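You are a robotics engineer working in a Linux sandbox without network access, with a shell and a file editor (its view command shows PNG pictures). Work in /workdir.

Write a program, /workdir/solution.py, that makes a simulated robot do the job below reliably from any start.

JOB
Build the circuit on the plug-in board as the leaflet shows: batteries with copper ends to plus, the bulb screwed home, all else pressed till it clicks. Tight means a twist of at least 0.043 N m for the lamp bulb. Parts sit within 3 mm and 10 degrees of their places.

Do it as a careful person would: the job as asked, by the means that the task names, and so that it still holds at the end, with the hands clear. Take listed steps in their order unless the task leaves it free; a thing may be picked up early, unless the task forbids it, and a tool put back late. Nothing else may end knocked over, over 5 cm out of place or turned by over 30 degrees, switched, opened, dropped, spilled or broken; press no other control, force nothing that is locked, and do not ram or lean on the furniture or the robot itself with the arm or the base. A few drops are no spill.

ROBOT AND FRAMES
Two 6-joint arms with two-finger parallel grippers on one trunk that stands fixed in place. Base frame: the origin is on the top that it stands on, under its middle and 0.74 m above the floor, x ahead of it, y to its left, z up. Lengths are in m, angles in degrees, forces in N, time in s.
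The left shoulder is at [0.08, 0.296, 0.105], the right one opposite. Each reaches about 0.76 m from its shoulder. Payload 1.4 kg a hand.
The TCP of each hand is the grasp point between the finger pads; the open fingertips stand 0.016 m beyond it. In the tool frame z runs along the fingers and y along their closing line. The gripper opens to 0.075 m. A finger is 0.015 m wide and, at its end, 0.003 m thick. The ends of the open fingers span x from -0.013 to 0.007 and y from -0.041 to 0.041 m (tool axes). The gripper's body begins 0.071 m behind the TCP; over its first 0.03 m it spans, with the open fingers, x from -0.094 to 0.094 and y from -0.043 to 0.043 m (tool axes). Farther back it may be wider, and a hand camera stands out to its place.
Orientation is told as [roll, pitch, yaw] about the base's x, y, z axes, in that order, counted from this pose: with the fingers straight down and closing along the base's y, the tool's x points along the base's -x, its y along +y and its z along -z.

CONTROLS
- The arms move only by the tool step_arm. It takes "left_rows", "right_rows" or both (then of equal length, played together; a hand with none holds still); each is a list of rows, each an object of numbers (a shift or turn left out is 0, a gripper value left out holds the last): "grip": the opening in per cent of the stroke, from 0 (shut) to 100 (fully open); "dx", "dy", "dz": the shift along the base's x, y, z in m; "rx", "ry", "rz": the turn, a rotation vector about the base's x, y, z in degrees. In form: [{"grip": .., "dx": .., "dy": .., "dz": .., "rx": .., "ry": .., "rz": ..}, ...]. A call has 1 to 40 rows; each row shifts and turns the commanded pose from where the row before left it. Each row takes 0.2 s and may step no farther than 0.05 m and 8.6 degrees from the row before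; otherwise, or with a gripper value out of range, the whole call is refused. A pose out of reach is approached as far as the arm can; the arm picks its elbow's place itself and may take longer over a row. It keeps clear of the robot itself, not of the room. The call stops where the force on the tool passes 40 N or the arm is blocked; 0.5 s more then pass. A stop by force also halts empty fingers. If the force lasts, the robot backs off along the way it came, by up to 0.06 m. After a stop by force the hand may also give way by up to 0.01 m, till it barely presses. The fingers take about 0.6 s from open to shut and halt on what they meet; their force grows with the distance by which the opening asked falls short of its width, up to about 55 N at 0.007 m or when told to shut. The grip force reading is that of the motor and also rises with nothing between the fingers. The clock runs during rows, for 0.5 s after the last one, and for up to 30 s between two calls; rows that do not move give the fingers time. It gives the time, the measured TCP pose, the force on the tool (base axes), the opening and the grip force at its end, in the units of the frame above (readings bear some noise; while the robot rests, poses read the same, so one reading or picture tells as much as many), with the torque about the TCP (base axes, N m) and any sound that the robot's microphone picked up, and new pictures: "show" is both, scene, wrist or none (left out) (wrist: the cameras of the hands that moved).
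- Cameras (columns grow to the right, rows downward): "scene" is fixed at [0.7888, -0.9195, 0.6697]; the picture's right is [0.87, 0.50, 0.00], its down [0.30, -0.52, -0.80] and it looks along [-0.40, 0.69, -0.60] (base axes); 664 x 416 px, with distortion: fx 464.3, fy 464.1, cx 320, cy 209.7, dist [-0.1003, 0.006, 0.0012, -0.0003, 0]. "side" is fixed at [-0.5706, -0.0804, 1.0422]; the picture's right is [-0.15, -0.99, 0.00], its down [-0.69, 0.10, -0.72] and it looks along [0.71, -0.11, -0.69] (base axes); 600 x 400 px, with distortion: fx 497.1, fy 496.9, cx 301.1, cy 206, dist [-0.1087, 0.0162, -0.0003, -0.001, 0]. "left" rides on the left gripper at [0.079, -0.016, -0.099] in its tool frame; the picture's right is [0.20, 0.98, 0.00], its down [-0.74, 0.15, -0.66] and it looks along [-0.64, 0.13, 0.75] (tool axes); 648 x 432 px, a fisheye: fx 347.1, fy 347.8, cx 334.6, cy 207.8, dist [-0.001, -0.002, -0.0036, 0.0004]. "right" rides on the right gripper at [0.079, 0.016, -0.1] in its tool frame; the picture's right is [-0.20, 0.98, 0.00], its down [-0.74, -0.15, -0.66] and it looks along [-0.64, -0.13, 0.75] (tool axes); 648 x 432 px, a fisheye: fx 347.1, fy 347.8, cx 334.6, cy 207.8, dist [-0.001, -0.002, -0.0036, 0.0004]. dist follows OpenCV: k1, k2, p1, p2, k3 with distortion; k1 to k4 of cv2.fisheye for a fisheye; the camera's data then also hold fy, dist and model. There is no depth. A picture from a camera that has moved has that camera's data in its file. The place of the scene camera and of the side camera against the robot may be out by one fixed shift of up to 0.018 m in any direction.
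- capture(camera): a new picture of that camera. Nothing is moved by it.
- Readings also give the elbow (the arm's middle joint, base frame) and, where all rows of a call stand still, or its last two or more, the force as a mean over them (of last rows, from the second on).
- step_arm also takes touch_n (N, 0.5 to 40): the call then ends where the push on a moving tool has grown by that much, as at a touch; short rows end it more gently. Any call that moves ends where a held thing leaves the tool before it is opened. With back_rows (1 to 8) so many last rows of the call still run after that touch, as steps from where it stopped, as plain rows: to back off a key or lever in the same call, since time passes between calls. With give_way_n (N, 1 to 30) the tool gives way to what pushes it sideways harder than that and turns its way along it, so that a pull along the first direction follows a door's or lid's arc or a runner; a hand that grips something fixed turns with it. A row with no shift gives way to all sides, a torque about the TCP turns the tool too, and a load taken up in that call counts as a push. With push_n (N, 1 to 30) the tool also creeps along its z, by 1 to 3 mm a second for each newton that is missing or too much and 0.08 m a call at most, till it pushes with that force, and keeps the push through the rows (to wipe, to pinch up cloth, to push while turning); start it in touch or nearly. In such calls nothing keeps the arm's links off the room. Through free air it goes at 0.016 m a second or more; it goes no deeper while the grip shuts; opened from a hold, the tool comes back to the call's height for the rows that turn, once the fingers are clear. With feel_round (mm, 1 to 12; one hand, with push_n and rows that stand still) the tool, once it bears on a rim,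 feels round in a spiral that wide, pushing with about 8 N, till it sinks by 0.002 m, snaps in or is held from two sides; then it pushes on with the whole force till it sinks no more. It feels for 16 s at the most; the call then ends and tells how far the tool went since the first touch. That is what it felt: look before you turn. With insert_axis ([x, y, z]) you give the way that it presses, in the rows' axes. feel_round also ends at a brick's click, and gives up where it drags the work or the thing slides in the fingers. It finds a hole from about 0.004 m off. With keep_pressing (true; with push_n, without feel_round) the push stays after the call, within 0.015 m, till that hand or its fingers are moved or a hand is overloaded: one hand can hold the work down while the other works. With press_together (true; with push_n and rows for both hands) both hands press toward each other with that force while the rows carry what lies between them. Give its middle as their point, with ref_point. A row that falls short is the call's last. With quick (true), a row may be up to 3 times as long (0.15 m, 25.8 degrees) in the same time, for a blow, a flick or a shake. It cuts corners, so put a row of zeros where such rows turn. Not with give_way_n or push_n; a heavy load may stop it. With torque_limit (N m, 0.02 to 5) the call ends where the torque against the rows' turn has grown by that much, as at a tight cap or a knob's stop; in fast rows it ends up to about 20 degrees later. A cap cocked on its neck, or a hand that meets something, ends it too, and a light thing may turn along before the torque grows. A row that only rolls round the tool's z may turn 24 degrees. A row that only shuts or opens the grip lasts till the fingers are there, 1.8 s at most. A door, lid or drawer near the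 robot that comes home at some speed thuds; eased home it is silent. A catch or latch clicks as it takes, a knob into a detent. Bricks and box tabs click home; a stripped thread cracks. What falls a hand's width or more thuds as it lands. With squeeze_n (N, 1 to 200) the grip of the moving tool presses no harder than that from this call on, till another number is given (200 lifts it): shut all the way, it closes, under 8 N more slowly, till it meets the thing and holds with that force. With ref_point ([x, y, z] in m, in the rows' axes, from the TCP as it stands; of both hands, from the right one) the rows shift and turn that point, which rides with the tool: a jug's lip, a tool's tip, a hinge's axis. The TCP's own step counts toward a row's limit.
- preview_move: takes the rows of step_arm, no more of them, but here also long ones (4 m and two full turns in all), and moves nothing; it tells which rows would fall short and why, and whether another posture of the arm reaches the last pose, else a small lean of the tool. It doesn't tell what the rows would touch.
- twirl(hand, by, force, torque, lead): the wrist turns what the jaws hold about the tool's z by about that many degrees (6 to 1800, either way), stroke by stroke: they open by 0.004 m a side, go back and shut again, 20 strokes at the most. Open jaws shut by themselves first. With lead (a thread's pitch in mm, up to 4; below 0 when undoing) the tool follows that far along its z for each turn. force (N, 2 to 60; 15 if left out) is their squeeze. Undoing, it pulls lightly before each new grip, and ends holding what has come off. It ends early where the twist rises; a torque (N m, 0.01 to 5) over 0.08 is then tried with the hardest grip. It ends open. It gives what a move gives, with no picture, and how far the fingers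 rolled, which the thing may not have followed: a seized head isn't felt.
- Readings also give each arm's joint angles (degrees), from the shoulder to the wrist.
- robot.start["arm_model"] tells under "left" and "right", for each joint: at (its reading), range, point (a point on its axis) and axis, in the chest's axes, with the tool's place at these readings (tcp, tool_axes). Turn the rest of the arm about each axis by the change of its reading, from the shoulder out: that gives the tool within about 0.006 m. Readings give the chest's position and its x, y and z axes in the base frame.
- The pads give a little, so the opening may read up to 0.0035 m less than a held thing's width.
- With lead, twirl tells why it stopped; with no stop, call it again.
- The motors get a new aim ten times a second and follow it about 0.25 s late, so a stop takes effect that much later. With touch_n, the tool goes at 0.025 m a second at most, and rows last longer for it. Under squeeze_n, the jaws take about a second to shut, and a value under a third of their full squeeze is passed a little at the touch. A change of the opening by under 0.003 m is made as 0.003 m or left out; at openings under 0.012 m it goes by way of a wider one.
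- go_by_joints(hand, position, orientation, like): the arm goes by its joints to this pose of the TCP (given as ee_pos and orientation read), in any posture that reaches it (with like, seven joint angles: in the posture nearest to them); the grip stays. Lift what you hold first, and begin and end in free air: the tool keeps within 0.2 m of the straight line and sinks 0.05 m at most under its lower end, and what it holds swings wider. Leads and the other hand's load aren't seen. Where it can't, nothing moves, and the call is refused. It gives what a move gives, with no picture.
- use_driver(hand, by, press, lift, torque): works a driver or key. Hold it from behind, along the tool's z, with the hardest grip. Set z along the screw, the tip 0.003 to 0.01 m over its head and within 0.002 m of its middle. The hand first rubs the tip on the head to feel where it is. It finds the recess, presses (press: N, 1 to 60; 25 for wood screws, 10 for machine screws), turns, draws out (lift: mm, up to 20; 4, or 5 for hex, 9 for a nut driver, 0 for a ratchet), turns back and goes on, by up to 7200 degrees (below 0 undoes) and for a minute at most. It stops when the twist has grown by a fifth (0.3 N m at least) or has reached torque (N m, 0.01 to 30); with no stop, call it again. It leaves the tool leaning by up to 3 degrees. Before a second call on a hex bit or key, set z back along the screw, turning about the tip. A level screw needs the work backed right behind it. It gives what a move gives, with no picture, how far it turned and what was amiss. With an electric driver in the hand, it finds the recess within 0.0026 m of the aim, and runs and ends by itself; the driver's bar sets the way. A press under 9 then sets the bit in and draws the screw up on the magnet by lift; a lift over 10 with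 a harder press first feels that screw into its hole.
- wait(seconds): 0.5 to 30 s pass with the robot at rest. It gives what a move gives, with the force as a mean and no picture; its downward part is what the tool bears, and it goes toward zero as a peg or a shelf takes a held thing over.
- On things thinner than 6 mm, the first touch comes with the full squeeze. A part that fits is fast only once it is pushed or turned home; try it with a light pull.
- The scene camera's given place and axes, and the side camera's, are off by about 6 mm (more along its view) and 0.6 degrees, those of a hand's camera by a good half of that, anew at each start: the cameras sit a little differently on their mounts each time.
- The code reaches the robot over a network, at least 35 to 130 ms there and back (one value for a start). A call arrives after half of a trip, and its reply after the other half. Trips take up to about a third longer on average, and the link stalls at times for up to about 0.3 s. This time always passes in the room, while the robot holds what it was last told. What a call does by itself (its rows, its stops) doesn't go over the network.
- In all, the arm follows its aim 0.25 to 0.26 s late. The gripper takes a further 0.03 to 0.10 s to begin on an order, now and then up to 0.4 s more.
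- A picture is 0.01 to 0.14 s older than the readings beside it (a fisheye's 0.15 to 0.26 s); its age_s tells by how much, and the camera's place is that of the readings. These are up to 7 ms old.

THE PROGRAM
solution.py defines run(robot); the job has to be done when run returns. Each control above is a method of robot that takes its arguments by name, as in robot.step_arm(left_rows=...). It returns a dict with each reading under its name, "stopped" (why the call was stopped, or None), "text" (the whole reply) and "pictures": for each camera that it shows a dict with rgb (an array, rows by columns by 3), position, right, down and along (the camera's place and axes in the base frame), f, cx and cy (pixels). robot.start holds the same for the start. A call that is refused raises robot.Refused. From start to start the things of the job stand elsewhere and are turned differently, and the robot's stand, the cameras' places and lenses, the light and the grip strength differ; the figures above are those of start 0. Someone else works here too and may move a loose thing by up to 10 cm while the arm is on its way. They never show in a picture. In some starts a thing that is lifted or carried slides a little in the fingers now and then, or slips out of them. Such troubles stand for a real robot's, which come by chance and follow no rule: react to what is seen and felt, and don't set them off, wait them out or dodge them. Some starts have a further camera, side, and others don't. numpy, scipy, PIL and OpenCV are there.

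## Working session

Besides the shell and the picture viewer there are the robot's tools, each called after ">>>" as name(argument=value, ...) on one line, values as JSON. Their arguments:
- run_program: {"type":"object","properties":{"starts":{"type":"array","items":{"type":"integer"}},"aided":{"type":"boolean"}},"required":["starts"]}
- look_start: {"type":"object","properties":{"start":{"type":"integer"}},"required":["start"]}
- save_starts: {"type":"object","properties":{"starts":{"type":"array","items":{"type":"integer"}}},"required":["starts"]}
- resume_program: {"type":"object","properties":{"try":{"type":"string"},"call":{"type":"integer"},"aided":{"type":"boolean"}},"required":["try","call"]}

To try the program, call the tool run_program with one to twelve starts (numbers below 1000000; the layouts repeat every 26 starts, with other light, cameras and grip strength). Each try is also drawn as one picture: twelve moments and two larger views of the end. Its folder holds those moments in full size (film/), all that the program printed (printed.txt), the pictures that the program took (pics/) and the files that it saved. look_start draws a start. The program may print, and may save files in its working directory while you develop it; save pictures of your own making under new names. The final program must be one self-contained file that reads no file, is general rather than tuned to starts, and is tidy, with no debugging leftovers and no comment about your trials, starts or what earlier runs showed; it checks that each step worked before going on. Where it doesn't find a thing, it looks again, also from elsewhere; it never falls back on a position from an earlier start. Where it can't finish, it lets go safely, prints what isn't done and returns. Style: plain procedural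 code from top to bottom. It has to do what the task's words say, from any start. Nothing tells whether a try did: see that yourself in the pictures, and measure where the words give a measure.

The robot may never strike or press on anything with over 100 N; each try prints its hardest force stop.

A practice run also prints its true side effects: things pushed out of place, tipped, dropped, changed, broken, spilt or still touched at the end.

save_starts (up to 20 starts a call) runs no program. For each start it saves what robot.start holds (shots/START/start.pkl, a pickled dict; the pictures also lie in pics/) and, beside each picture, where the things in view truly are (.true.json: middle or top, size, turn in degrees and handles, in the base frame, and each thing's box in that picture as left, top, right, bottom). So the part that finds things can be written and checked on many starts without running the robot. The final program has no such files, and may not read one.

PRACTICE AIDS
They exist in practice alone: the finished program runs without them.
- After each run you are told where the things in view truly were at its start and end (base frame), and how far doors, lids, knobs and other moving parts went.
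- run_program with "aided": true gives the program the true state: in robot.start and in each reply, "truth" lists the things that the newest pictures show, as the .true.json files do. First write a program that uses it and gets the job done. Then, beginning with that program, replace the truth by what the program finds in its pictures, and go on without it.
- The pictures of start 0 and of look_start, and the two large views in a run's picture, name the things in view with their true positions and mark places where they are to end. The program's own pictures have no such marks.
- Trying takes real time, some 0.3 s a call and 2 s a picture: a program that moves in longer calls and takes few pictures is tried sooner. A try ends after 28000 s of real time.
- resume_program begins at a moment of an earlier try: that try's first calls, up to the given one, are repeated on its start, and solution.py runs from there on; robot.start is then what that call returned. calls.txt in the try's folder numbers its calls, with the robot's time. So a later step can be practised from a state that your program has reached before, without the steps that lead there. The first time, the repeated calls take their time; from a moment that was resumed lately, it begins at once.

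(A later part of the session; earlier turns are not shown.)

View /workdir/v/a.png

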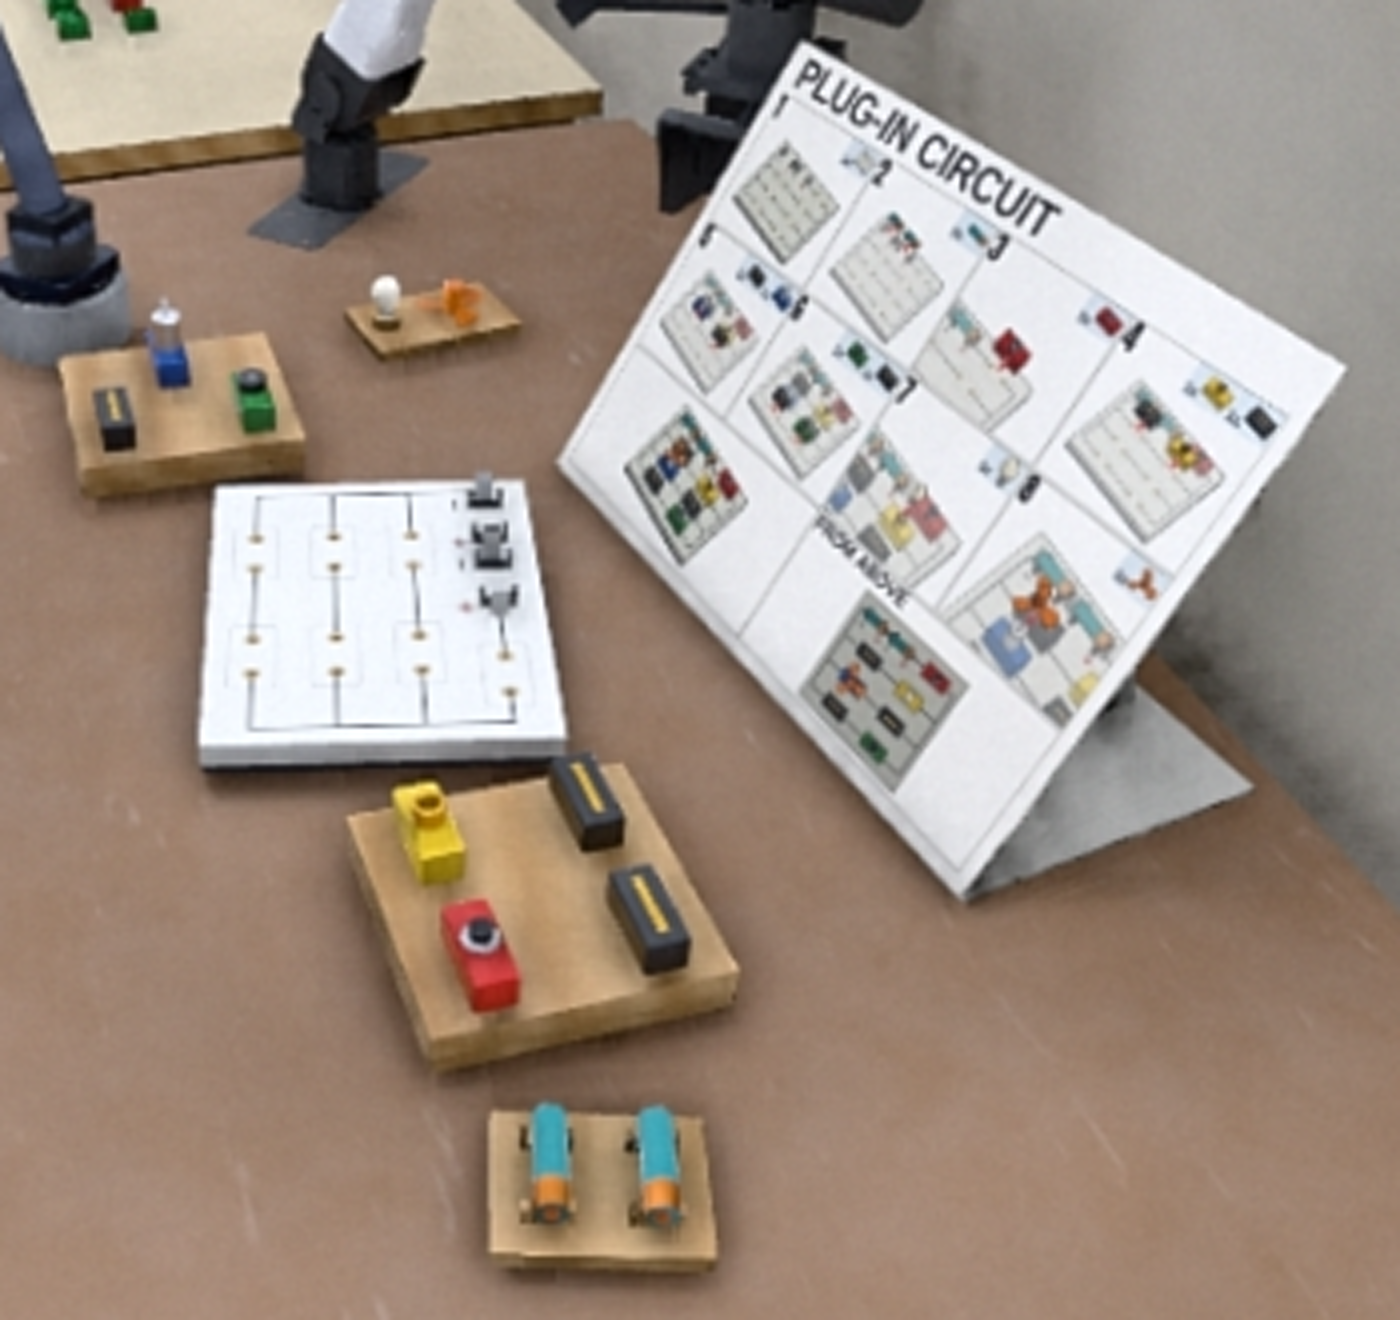

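View /workdir/v/m0.png

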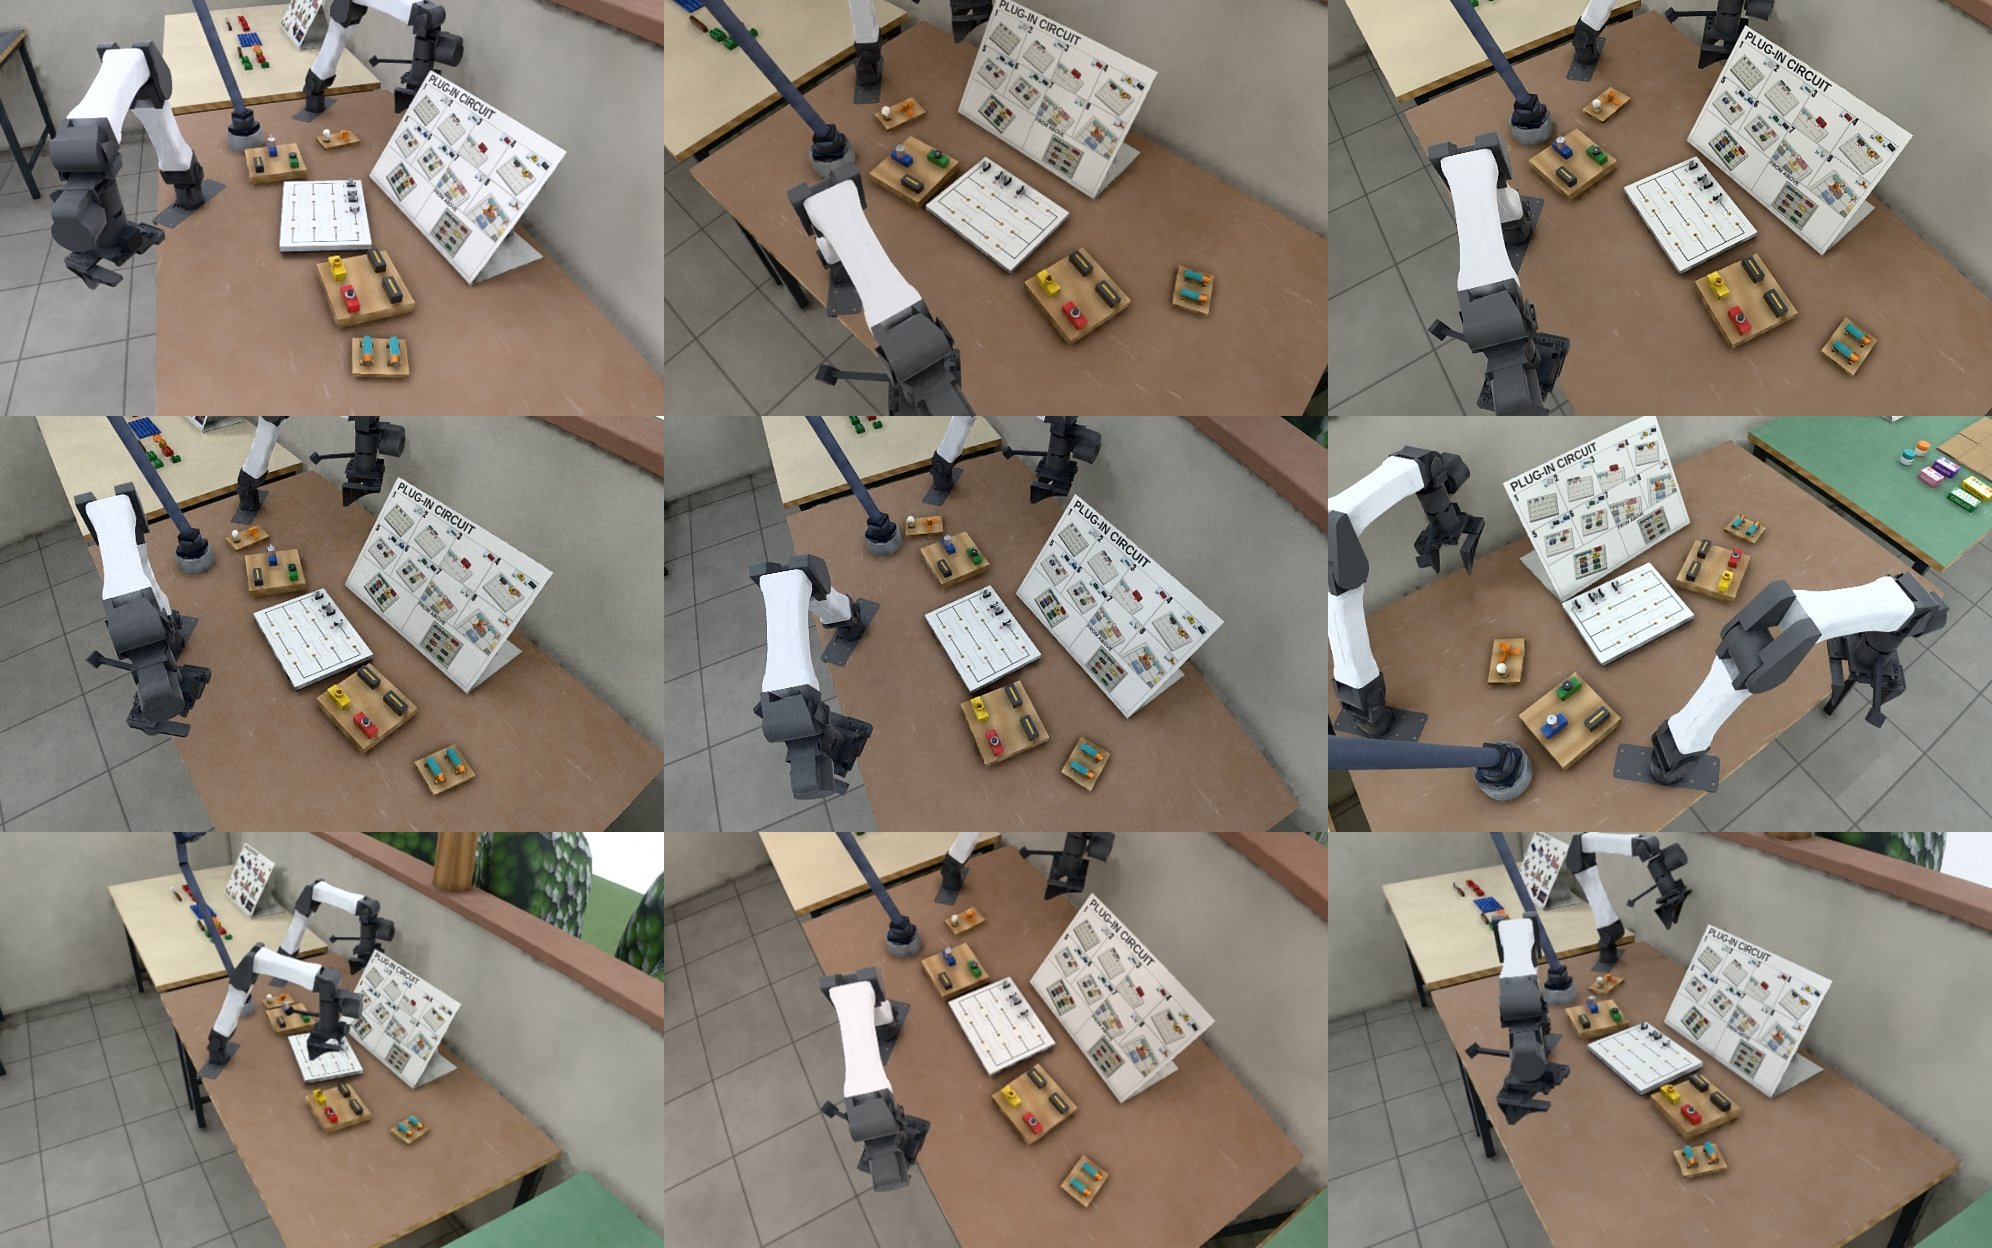

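View /workdir/v/m1.png

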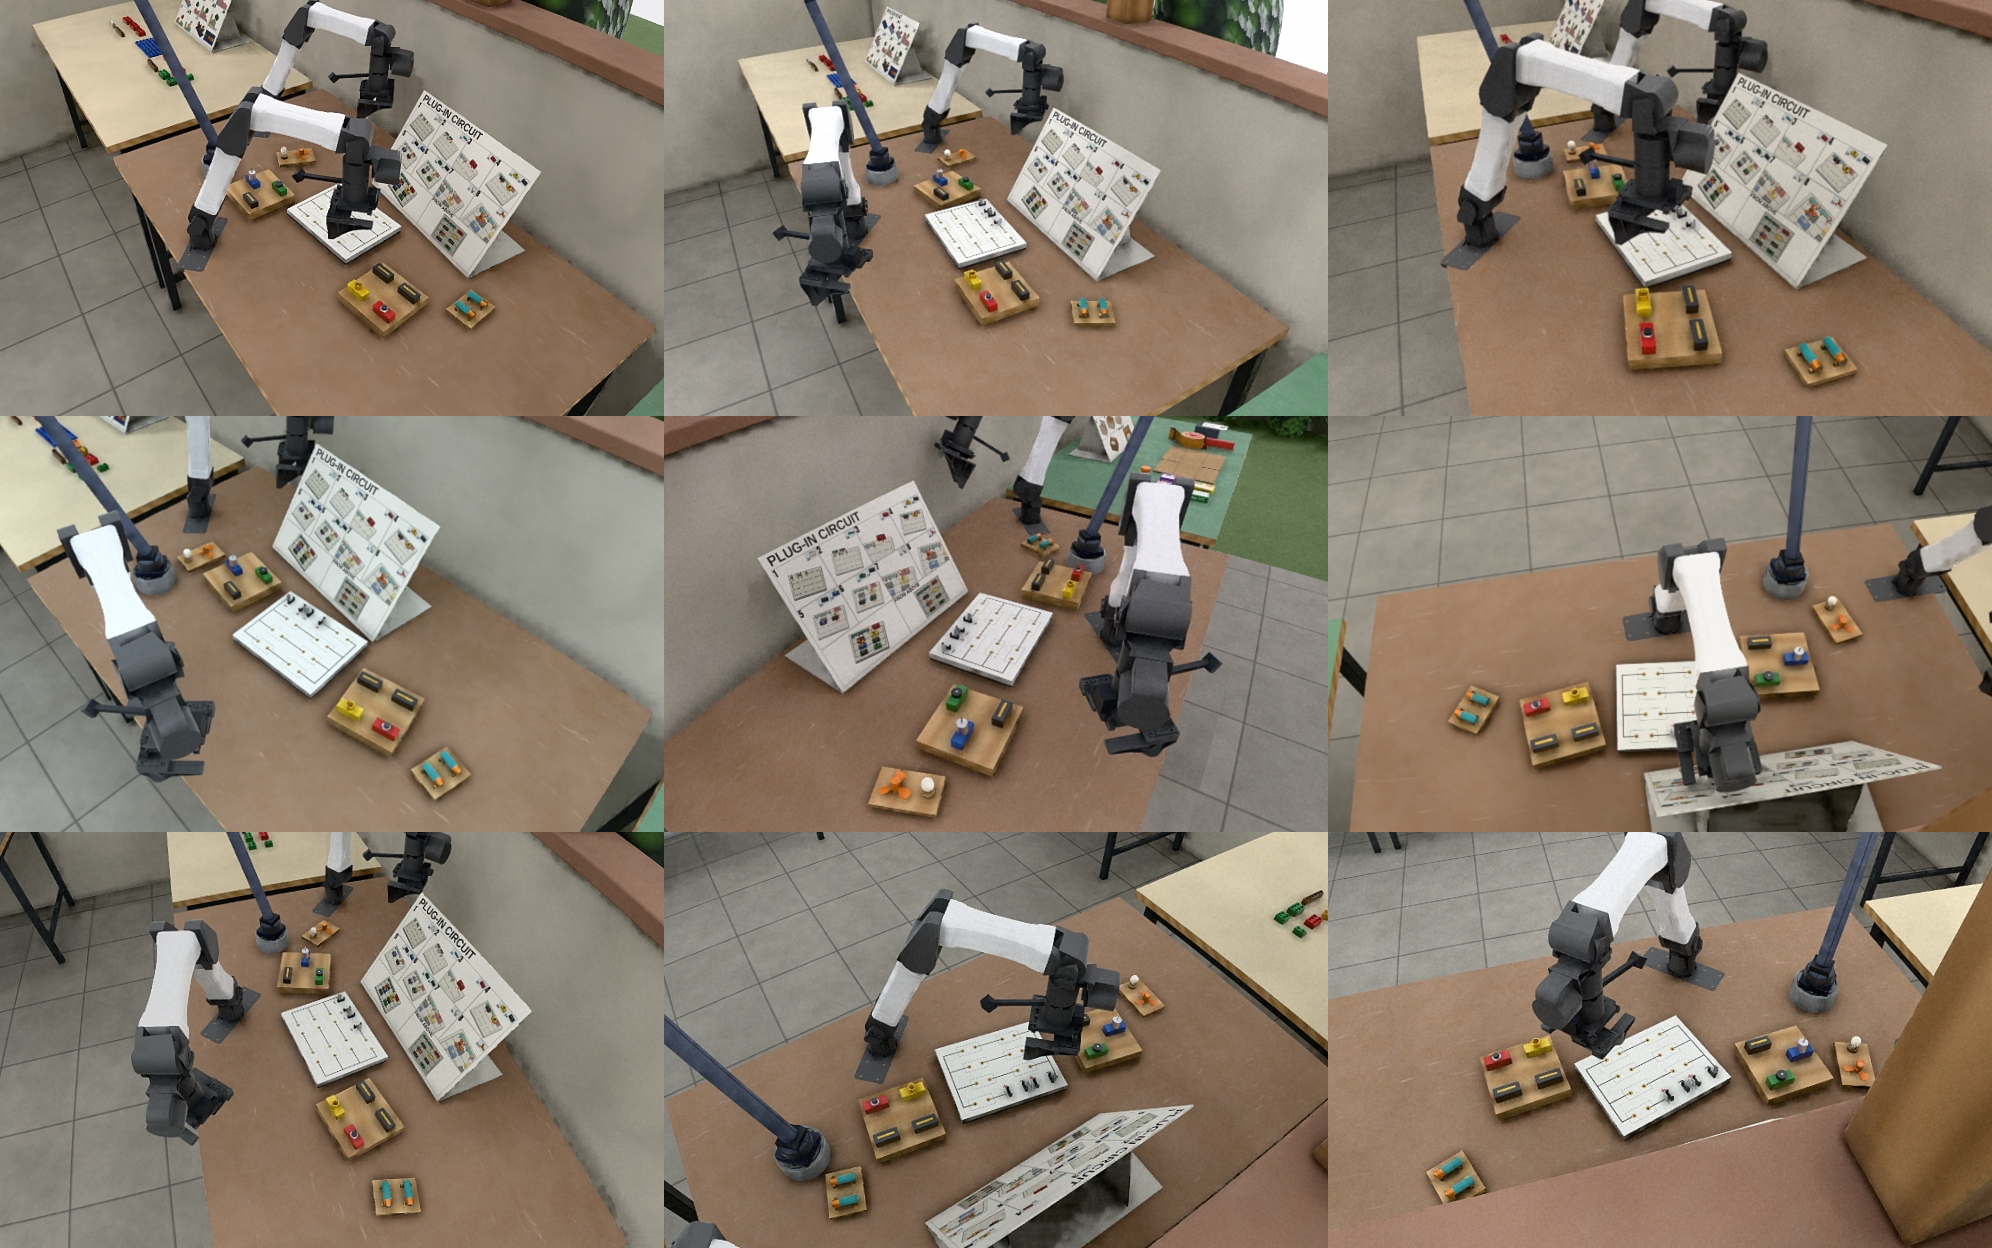

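View /workdir/v/m2.png

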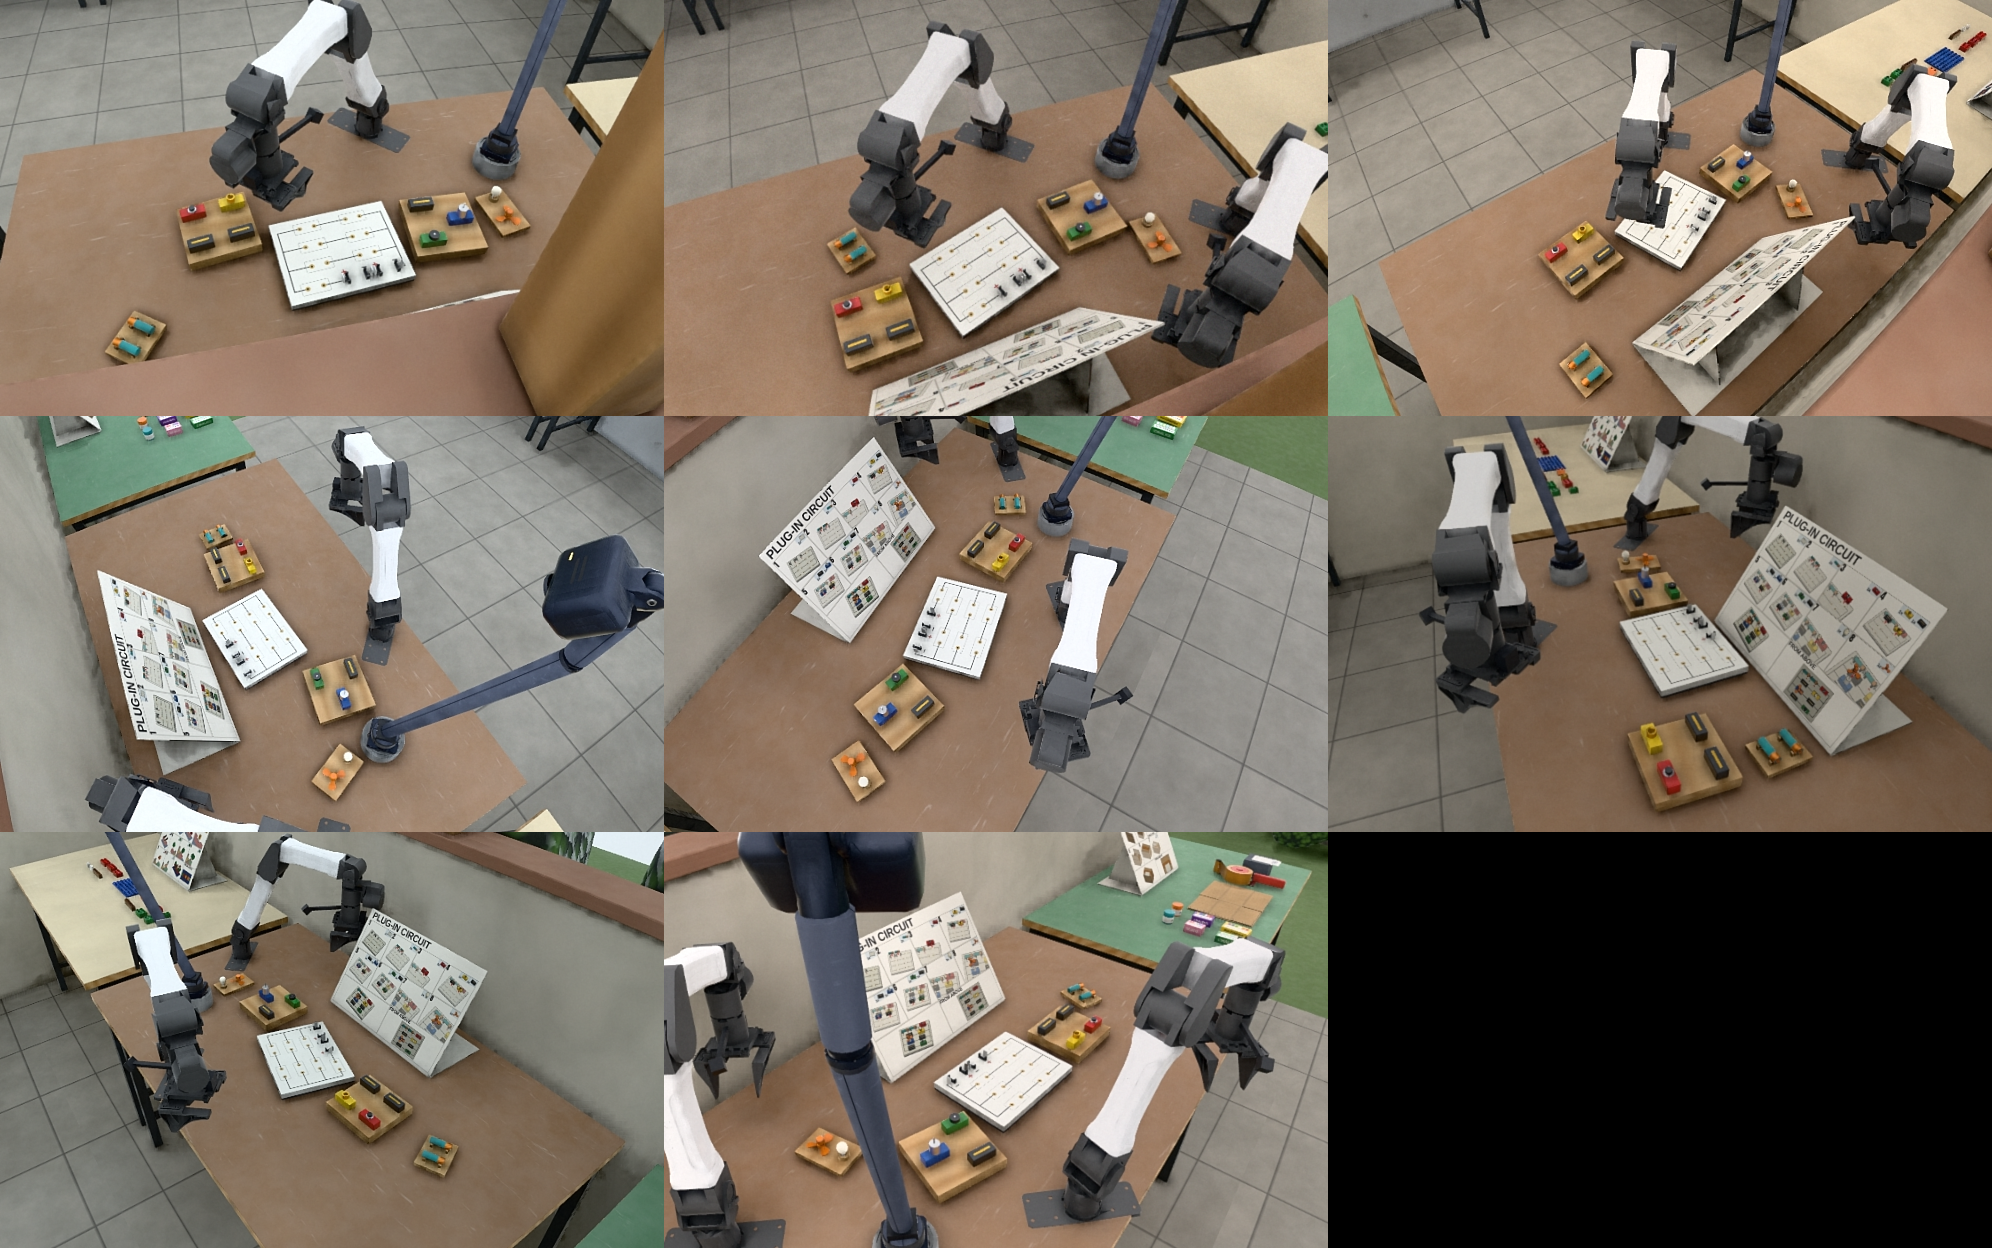

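```bash
cd /workdir; python3 -c "
import json,glob,pickle
for i in range(26):
    T={}
    for f in sorted(glob.glob(f'shots/{i}/pics/*.true.json')):
        for t in json.load(open(f))['things']:
            T[(t['name'],tuple(t['centre']))]=t
    s=pickle.load(open(f'shots/{i}/start.pkl','rb'))
    def g(n): return ' '.join('%d,%d/%d'%(t['centre'][0]*1000,t['centre'][1]*1000,t['yaw']) for (k,_),t in T.items() if k==n)
    print(i,'side' in s['pictures'],'| B',g('circuit board'),'| bat',g('battery'),'| sw',g('switch block'),'| mot',g('motor block'),'| bulb',g('lamp bulb'),'| prop',g('toy propeller'),'| leaf',g('leaflet'), set(k for k,_ in T)-{'circuit board','battery','switch block','motor block','lamp bulb','toy propeller','leaflet','link block','lamp block','buzzer block','bulb holder','small block holder'})
for i in range(26):
    s=pickle.load(open(f'shots/{i}/start.pkl','rb'))
    print(i,s['left_ee_pos'],s['left_orientation'],s['right_ee_pos'],s['right_orientation'],s['pictures']['scene']['position'],s['pictures']['scene']['rgb'].shape,s['pictures']['right']['rgb'].shape,s['pictures']['right']['f'],s['pictures']['right']['model'])
"
```

```text
0 True | B 374,-196/-59 | bat 623,-493/-63 663,-473/-63 | sw 552,-417/-45 | mot 127,-44/-47 | bulb 212,105/-38 | prop 249,145/-38 | leaf 618,-42/-37 set()
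1 True | B 372,-184/-46 | bat 731,-418/-25 749,-378/-25 | sw 493,-448/-61 | mot 166,-33/-39 | bulb 122,126/-59 | prop 170,150/-59 | leaf 512,60/-46 {'large block holder'}
2 True | B 414,-184/-50 | bat 741,-447/-33 764,-410/-33 | sw 541,-427/-54 | mot 104,-79/-35 | bulb 146,82/-28 | prop 175,128/-28 | leaf 604,-29/-40 set()
3 True | B 379,-210/-51 | bat 678,-489/-55 714,-464/-55 | sw 537,-430/-40 | mot 220,19/-67 | bulb 87,99/-43 | prop 127,135/-43 | leaf 645,-83/-42 {'large block holder'}
4 True | B 379,-212/-41 | bat 685,-450/-14 696,-407/-14 | sw 499,-459/-47 | mot 197,21/-42 | bulb 53,80/-64 | prop 103,100/-64 | leaf 645,-100/-36 {'large block holder'}
5 True | B 406,-165/-50 | bat 714,-446/-27 734,-407/-27 | sw 587,-402/-14 | mot 96,-76/-38 | bulb 204,66/-79 | prop 258,72/-79 | leaf 637,-69/-41 set()
6 True | B 390,-183/-56 | bat 714,-451/-33 738,-414/-33 | sw 502,-472/-48 | mot 187,3/-51 | bulb 93,61/-48 | prop 137,94/-48 | leaf 602,-43/-40 {'large block holder'}
7 True | B 348,-208/-48 | bat 615,-572/-25 634,-533/-25 | sw 484,-462/-39 | mot 157,-43/-47 | bulb 128,109/-42 | prop 167,147/-42 | leaf 610,-129/-46 {'large block holder'}
8 True | B 343,-261/-39 | bat 529,-589/-61 568,-568/-61 | sw 508,-480/-43 | mot 143,-90/-53 | bulb 109,70/-15 | prop 127,121/-15 | leaf  {'battery holder', 'large block holder'}
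9 True | B 400,-163/-40 | bat 714,-416/-39 742,-381/-39 | sw 536,-466/-38 | mot 128,-76/-45 | bulb 178,86/-68 | prop 229,103/-68 | leaf 662,-79/-50 {'large block holder'}
10 True | B 375,-222/-49 | bat 698,-450/-76 741,-439/-76 | sw 494,-499/-48 | mot 208,-22/-35 | bulb 172,149/-41 | prop 211,187/-41 | leaf 636,-112/-45 {'large block holder'}
11 True | B 412,-170/-42 | bat 741,-393/-52 776,-365/-52 | sw 496,-457/-63 | mot 179,-7/-53 | bulb 61,97/-52 | prop 106,127/-52 | leaf 602,-10/-41 {'large block holder'}
12 True | B 381,-201/-41 | bat 641,-525/-57 678,-501/-57 | sw 557,-438/-32 | mot 206,18/-53 | bulb 74,69/-52 | prop 120,98/-52 | leaf 496,31/-52 {'large block holder'}
13 True | B 326,236/-130 | bat 80,-106/-149 103,-144/-149 | sw 62,80/-127 | mot 453,500/-128 | bulb 526,582/-114 | prop 574,557/-114 | leaf  {'battery holder', 'large block holder'}
14 True | B 273,-326/-98 | bat 190,-725/-122 227,-749/-122 | sw 239,-603/-83 | mot 227,-58/-97 | bulb 97,77/-81 | prop 151,81/-81 | leaf 504,-210/-92 {'large block holder'}
15 True | B 343,-244/-37 | bat 628,-549/-58 666,-526/-58 | sw 517,-475/-32 | mot 150,-48/-65 | bulb 107,72/-12 | prop 123,124/-12 | leaf 543,-83/-39 {'large block holder'}
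16 True | B 340,288/-147 | bat 99,-32/-153 119,-71/-153 | sw 111,131/-145 | mot 579,440/-148 | bulb 620,608/-140 | prop 651,563/-140 | leaf 488,10/-135 {'battery holder', 'large block holder'}
17 True | B 371,-209/-29 | bat 724,-412/-23 741,-372/-23 | sw 507,-477/-38 | mot 200,30/-41 | bulb 118,123/-65 | prop 169,141/-65 | leaf 570,-44/-44 {'large block holder'}
18 True | B 413,-161/-41 | bat 747,-365/-80 791,-357/-80 | sw 511,-450/-37 | mot 221,4/-48 | bulb 113,40/-35 | prop 148,82/-35 | leaf 536,69/-42 {'large block holder'}
19 True | B 406,-166/-28 | bat 475,-460/-27 495,-421/-27 | sw 605,-359/-43 | mot 171,-4/-40 | bulb 155,114/-46 | prop 197,148/-46 | leaf  {'battery holder', 'large block holder'}
20 True | B 354,-228/-25 | bat 745,-380/-40 773,-346/-40 | sw 512,-487/-40 | mot 151,-43/-40 | bulb 215,87/-76 | prop 268,96/-76 | leaf 600,-66/-43 {'large block holder'}
21 True | B 390,-184/-40 | bat 623,-513/-44 654,-481/-44 | sw 530,-456/-49 | mot 113,-69/-56 | bulb 69,64/-22 | prop 94,112/-22 | leaf 536,-4/-49 {'large block holder'}
22 True | B 348,274/-121 | bat 90,-90/-102 133,-99/-102 | sw 138,73/-138 | mot 549,468/-149 | bulb 613,602/-156 | prop 631,550/-156 | leaf 551,33/-131 {'battery holder', 'large block holder'}
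23 True | B 385,-174/-44 | bat 623,-385/-42 653,-352/-42 | sw 493,-509/-47 | mot 219,10/-47 | bulb 117,108/-56 | prop 164,134/-56 | leaf 638,-123/-44 {'large block holder'}
24 True | B 369,-211/-62 | bat 703,-499/-21 719,-458/-21 | sw 559,-423/-41 | mot 216,21/-43 | bulb 62,82/-43 | prop 103,118/-43 | leaf 616,-13/-45 {'large block holder'}
25 True | B 387,-223/-49 | bat 668,-494/-63 707,-474/-63 | sw 520,-461/-48 | mot 173,-58/-64 | bulb 209,108/-35 | prop 244,149/-35 | leaf  {'large block holder'}
0 [0.3875, 0.2204, 0.1237] [0.0, 1.3, 0.0] [0.1876, -0.6283, 0.1197] [-0.8, 0.1, -0.2] [ 0.7888 -0.9195  0.6697] (416, 664, 3) (432, 648, 3) 347.1 fisheye
1 [0.3059, 0.2979, 0.146] [-0.1, 1.0, 0.0] [0.1897, -0.6272, 0.1196] [-0.7, 0.0, -0.1] [ 0.3159 -0.874   0.9355] (416, 664, 3) (432, 648, 3) 347.1 fisheye
2 [0.3879, 0.2202, 0.1203] [0.0, 1.1, 0.0] [0.1872, -0.6279, 0.1212] [-0.7, 0.2, -0.2] [ 0.4381 -0.8238  0.9214] (416, 664, 3) (432, 648, 3) 347.1 fisheye
3 [0.3874, 0.2206, 0.1308] [0.2, 1.4, 0.0] [0.1721, -0.5359, 0.1204] [-0.6, 0.2, 0.1] [ 0.5527 -0.8725  0.8084] (416, 664, 3) (432, 648, 3) 347.1 fisheye
4 [0.3873, 0.22, 0.1264] [0.1, 1.3, -0.1] [0.2015, -0.6233, 0.119] [-0.8, 0.0, -0.1] [ 0.578  -0.7212  0.8945] (416, 664, 3) (432, 648, 3) 347.1 fisheye
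5 [0.3875, 0.2205, 0.1241] [0.0, 1.3, 0.0] [0.1902, -0.6267, 0.1204] [-0.7, 0.3, -0.2] [-0.2473 -0.318   0.8973] (416, 664, 3) (432, 648, 3) 347.1 fisheye
6 [0.3865, 0.2216, 0.1356] [0.5, 1.7, 0.1] [0.397, -0.2973, 0.1218] [0.1, 1.9, -0.1] [ 0.8056 -1.5165  1.1042] (416, 664, 3) (432, 648, 3) 347.1 fisheye
7 [0.3882, 0.2201, 0.1237] [0.0, 1.2, 0.0] [0.1869, -0.6275, 0.1196] [-0.7, 0.3, -0.1] [ 0.4556 -0.7804  0.9474] (416, 664, 3) (432, 648, 3) 347.1 fisheye
8 [0.298, 0.2435, 0.1789] [-7.6, -27.0, 1.8] [0.1871, -0.6271, 0.1196] [-0.6, 0.3, -0.1] [ 0.6521 -1.3311  0.7912] (416, 664, 3) (432, 648, 3) 347.1 fisheye
9 [0.3877, 0.2204, 0.1236] [0.0, 1.4, 0.0] [0.3976, -0.297, 0.1212] [0.2, 1.7, 0.1] [ 0.5339 -1.1939  0.9507] (416, 664, 3) (432, 648, 3) 347.1 fisheye
10 [0.387, 0.2208, 0.1294] [0.1, 1.4, 0.0] [0.1867, -0.6282, 0.1219] [-0.7, 0.2, -0.3] [ 0.7226 -1.323   0.8477] (416, 664, 3) (432, 648, 3) 347.1 fisheye
11 [0.3875, 0.2208, 0.1261] [0.1, 1.4, 0.0] [0.3974, -0.297, 0.1212] [0.3, 1.7, 0.5] [ 0.6846 -0.9479  0.6289] (416, 664, 3) (432, 648, 3) 347.1 fisheye
12 [0.3065, 0.2971, 0.1284] [-0.2, 0.7, 0.0] [0.1752, -0.5327, 0.1251] [-0.2, 0.4, -0.3] [ 0.4289 -0.9201  0.8875] (416, 664, 3) (432, 648, 3) 347.1 fisheye
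13 [0.1873, 0.6279, 0.1178] [0.7, 0.2, 0.2] [0.2995, -0.2427, 0.1808] [7.8, -27.6, -1.7] [0.5322 0.9864 0.6798] (416, 664, 3) (432, 648, 3) 347.1 fisheye
14 [0.3966, 0.2974, 0.1141] [-0.1, 1.4, 0.1] [0.3974, -0.2977, 0.1211] [-0.1, 1.7, 0.2] [ 0.7432 -0.4619  1.0009] (416, 664, 3) (432, 648, 3) 347.1 fisheye
15 [0.2969, 0.2437, 0.1431] [0.2, 1.5, 0.0] [0.1873, -0.6277, 0.1188] [-0.8, 0.2, -0.1] [ 0.6396 -0.8198  0.8755] (416, 664, 3) (432, 648, 3) 347.1 fisheye
16 [0.3976, 0.2972, 0.125] [-0.2, 1.4, 0.0] [0.2996, -0.2432, 0.1256] [0.0, 1.2, 0.1] [ 0.427  -0.3182  0.9314] (416, 664, 3) (432, 648, 3) 347.1 fisheye
17 [0.2976, 0.2432, 0.1388] [0.0, 1.4, 0.0] [0.3972, -0.297, 0.1216] [0.2, 1.8, 0.0] [0.8943 0.074  0.8393] (416, 664, 3) (432, 648, 3) 347.1 fisheye
18 [0.3057, 0.2971, 0.1269] [-0.2, 1.0, -0.1] [0.3981, -0.2968, 0.12] [0.2, 1.6, 0.0] [0.929  0.1304 0.8814] (416, 664, 3) (432, 648, 3) 347.1 fisheye
19 [0.389, 0.2201, 0.1127] [-0.1, 1.0, 0.0] [0.398, -0.2969, 0.1205] [0.2, 1.7, 0.0] [0.8289 0.0264 0.8629] (416, 664, 3) (432, 648, 3) 347.1 fisheye
20 [0.3872, 0.2205, 0.1247] [0.0, 1.4, 0.0] [0.3983, -0.297, 0.1199] [0.2, 1.6, 0.2] [ 0.9721 -0.2131  0.8731] (416, 664, 3) (432, 648, 3) 347.1 fisheye
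21 [0.3063, 0.2973, 0.1245] [-0.2, 0.8, 0.0] [0.1882, -0.6279, 0.1196] [-0.8, -0.1, -0.1] [0.0861 0.2811 0.9703] (416, 664, 3) (432, 648, 3) 347.1 fisheye
22 [0.1874, 0.6274, 0.119] [0.6, 0.2, 0.1] [0.2999, -0.2423, 0.1255] [0.1, 1.1, 0.0] [0.418  0.8113 0.966 ] (416, 664, 3) (432, 648, 3) 347.1 fisheye
23 [0.3877, 0.2206, 0.125] [0.1, 1.3, 0.0] [0.1716, -0.5362, 0.1206] [-0.7, 0.2, -0.1] [ 0.645  -0.9246  0.6548] (416, 664, 3) (432, 648, 3) 347.1 fisheye
24 [0.3892, 0.2216, 0.1233] [-0.1, 0.0, 0.2] [0.1767, -0.5345, 0.1249] [-0.8, 0.3, -0.2] [ 0.5786 -1.2396  0.9344] (416, 664, 3) (432, 648, 3) 347.1 fisheye
25 [0.3067, 0.2976, 0.1078] [-0.1, 0.5, 0.0] [0.1879, -0.6289, 0.1226] [-1.1, 0.0, 0.0] [-0.426  -0.0512  0.766 ] (416, 664, 3) (432, 648, 3) 347.1 fisheye
```

>>> look_start(start=14)

```text
time_s: 0.0
left_ee_pos: [0.3966, 0.2974, 0.1141]
left_orientation: [-0.1, 1.4, 0.1]
left_force: [0.8, 0.2, -0.3]
left_ft_torque: [0.0, 0.01, -0.03]
left_finger_gap: 0.0749
left_gripper_force: 0.1
left_joint angles: [0.3, 25.7, 0.0, 75.7, 80.0, 89.9, 0.4]
left_elbow: [0.1941, 0.299, 0.343]
right_ee_pos: [0.3974, -0.2977, 0.1211]
right_orientation: [-0.1, 1.7, 0.2]
right_force: [-0.3, 0.1, 0.1]
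right_ft_torque: [0.0, 0.02, -0.01]
right_finger_gap: 0.0749
right_gripper_force: 0.0
right_joint angles: [0.4, 26.3, 0.0, 73.4, 82.1, 90.1, 0.2]
right_elbow: [0.1971, -0.299, 0.342]
chest position: [-0.0001, -0.0, 0.1051]
chest axes: [[1.0, 0.0, 0.0], [0.0, 1.0, 0.0], [0.0, 0.0, 1.0]]
pictures: runs/003_start14/pics/000_scene.png, runs/003_start14/pics/000_right.png, runs/003_start14/pics/000_left.png, runs/003_start14/pics/000_side.png
```

```bash
cd /workdir; python3 -c "
import json,glob,pickle
seen=set()
for i in range(26):
    for f in sorted(glob.glob(f'shots/{i}/pics/*.true.json')):
        for t in json.load(open(f))['things']:
            if t['name'] not in seen or set(t)-{'name','centre','size','yaw','tilt','foot_top_z','box'}:
                seen.add(t['name']); print(t)
for i in range(26):
    s=pickle.load(open(f'shots/{i}/start.pkl','rb'))
    p=s['pictures']['side']
    print(i,p['position'],p['along'],p['f'],s['pictures']['scene']['f'])
"
```

```text
{'name': 'circuit board', 'centre': [0.374, -0.196, 0.02], 'size': [0.24, 0.19, 0.04], 'yaw': -59.0, 'tilt': 0, 'foot_top_z': [0.0, 0.04], 'box': [-52, -48, 54, 151]}
{'name': 'battery', 'centre': [0.623, -0.493, 0.023], 'size': [0.048, 0.014, 0.014], 'yaw': -63.0, 'tilt': 9, 'foot_top_z': [0.015, 0.031]}
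{'name': 'switch block', 'centre': [0.552, -0.417, 0.035], 'size': [0.05, 0.022, 0.041], 'yaw': -45.0, 'tilt': 0, 'foot_top_z': [0.014, 0.055]}
{'name': 'link block', 'centre': [0.142, -0.126, 0.03], 'size': [0.05, 0.022, 0.032], 'yaw': -47.0, 'tilt': 0, 'foot_top_z': [0.014, 0.046]}
{'name': 'lamp block', 'centre': [0.495, -0.36, 0.036], 'size': [0.05, 0.022, 0.043], 'yaw': -45.0, 'tilt': 0, 'foot_top_z': [0.014, 0.057]}
{'name': 'motor block', 'centre': [0.127, -0.044, 0.048], 'size': [0.05, 0.022, 0.068], 'yaw': -47.0, 'tilt': 0, 'foot_top_z': [0.014, 0.082]}
{'name': 'buzzer block', 'centre': [0.208, -0.064, 0.035], 'size': [0.05, 0.022, 0.041], 'yaw': -47.0, 'tilt': 0, 'foot_top_z': [0.014, 0.055]}
{'name': 'lamp bulb', 'centre': [0.212, 0.105, 0.03], 'size': [0.02, 0.019, 0.035], 'yaw': -38.0, 'tilt': 0, 'foot_top_z': [0.012, 0.047]}
{'name': 'toy propeller', 'centre': [0.249, 0.145, 0.023], 'size': [0.047, 0.052, 0.022], 'yaw': -38.0, 'tilt': 0, 'foot_top_z': [0.012, 0.034], 'box': [206, -182, 309, -114]}
{'name': 'bulb holder', 'centre': [0.234, 0.133, 0.011], 'size': [0.07, 0.11, 0.021], 'yaw': -38.0, 'tilt': 0, 'foot_top_z': [0.0, 0.021], 'box': [98, -182, 349, -38]}
{'name': 'leaflet', 'centre': [0.618, -0.042, 0.133], 'size': [0.42, 0.193, 0.265], 'yaw': -37.0, 'tilt': 0, 'foot_top_z': [0.0, 0.265], 'box': [-28, 21, 278, 595]}
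{'name': 'small block holder', 'centre': [0.151, -0.07, 0.013], 'size': [0.144, 0.144, 0.026], 'yaw': -47.0, 'tilt': 0, 'foot_top_z': [0.0, 0.026]}
{'name': 'large block holder', 'centre': [0.508, -0.394, 0.013], 'size': [0.144, 0.144, 0.026], 'yaw': -61.0, 'tilt': 0, 'foot_top_z': [0.0, 0.026], 'box': [-54, 159, -43, 189]}
{'name': 'battery holder', 'centre': [0.548, -0.58, 0.011], 'size': [0.07, 0.09, 0.021], 'yaw': -61.0, 'tilt': 0, 'foot_top_z': [0.0, 0.021], 'box': [-46, 64, -14, 108]}
0 [-0.5706 -0.0804  1.0422] [ 0.7122 -0.1078 -0.6936] 497.1 464.3
1 [-0.2926 -0.2275  0.9354] [ 0.5991  0.0501 -0.7991] 486.7 530.9
2 [-0.4364 -0.0822  0.642 ] [ 0.8227 -0.1508 -0.5481] 464.9 511.0
3 [-0.2513 -0.1682  0.87  ] [ 0.6202 -0.0108 -0.7843] 481.8 446.3
4 [ 0.9703 -1.5113  0.9965] [-0.3428  0.7762 -0.5291] 497.1 422.6
5 [ 0.4037 -0.9455  0.8593] [-0.076   0.6821 -0.7273] 497.1 472.2
6 [ 1.2911 -0.6892  0.8796] [-0.7291  0.2611 -0.6326] 497.1 530.9
7 [-0.1763 -0.1544  0.9477] [ 0.5136 -0.058  -0.856 ] 467.3 419.5
8 [ 0.8789 -2.0379  1.3064] [-0.2325  0.8032 -0.5485] 497.1 530.9
9 [ 1.0646 -0.4002  0.7338] [-0.7068  0.0905 -0.7016] 395.7 530.9
10 [ 0.9863 -2.0538  1.302 ] [-0.2555  0.8132 -0.523 ] 497.1 530.9
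11 [-1.5312 -0.2545  1.2711] [ 0.8521  0.0129 -0.5233] 497.1 499.5
12 [ 0.4836 -1.4399  1.4254] [-0.0428  0.676  -0.7357] 497.1 494.0
13 [0.6848 1.4841 1.2385] [-0.2396 -0.699  -0.6738] 497.1 454.6
14 [-0.0404  0.3076  1.0009] [ 0.2179 -0.5241 -0.8233] 427.4 530.9
15 [ 0.4646 -1.4026  1.4265] [-0.0797  0.6456 -0.7595] 497.1 410.3
16 [-1.0756  0.1013  1.0894] [ 0.8295  0.0462 -0.5566] 497.1 496.5
17 [ 0.4173 -0.8839  0.8183] [-0.03    0.6729 -0.7391] 434.4 520.4
18 [ 0.6173 -1.4414  0.573 ] [-0.1321  0.9265 -0.3523] 497.1 530.9
19 [ 0.5348 -0.6166  0.8618] [-0.2027  0.4731 -0.8574] 396.1 467.8
20 [-1.4242 -0.356   1.342 ] [ 0.83    0.053  -0.5552] 497.1 408.5
21 [ 0.3446 -1.0021  1.2546] [-0.045   0.5373 -0.8422] 497.1 401.9
22 [0.5372 1.5053 1.3397] [-0.13   -0.6876 -0.7143] 497.1 438.5
23 [ 0.9104 -1.5138  1.0353] [-0.328   0.7725 -0.5437] 497.1 479.4
24 [ 0.734  -1.9509  1.4634] [-0.1441  0.7806 -0.6082] 497.1 530.9
25 [ 0.5257 -1.5142  1.3849] [-0.0992  0.6993 -0.7079] 497.1 520.9
```

View /workdir/runs/003_start14/pics/000_right.png

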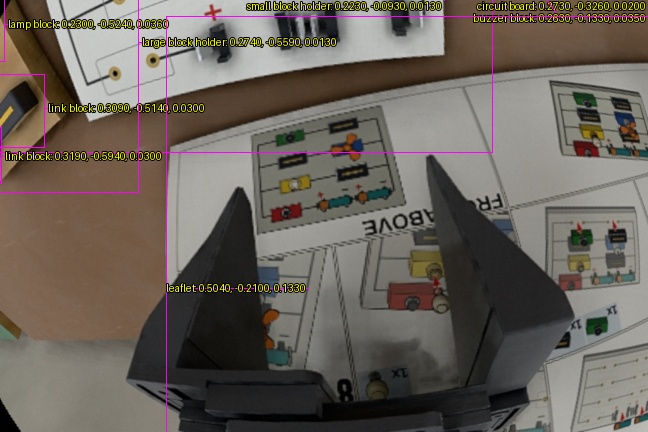

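```bash
cd /workdir; python3 -c "
import cv2, numpy as np
ims=[cv2.imread(f'shots/{i}/pics/000_right.png') for i in (6,9,11,14,17,20)]
cv2.imwrite(f'v/a.png',np.vstack([np.hstack(ims[j*3:j*3+3]) for j in range(2)]))
"
```

```text
(no output)
```

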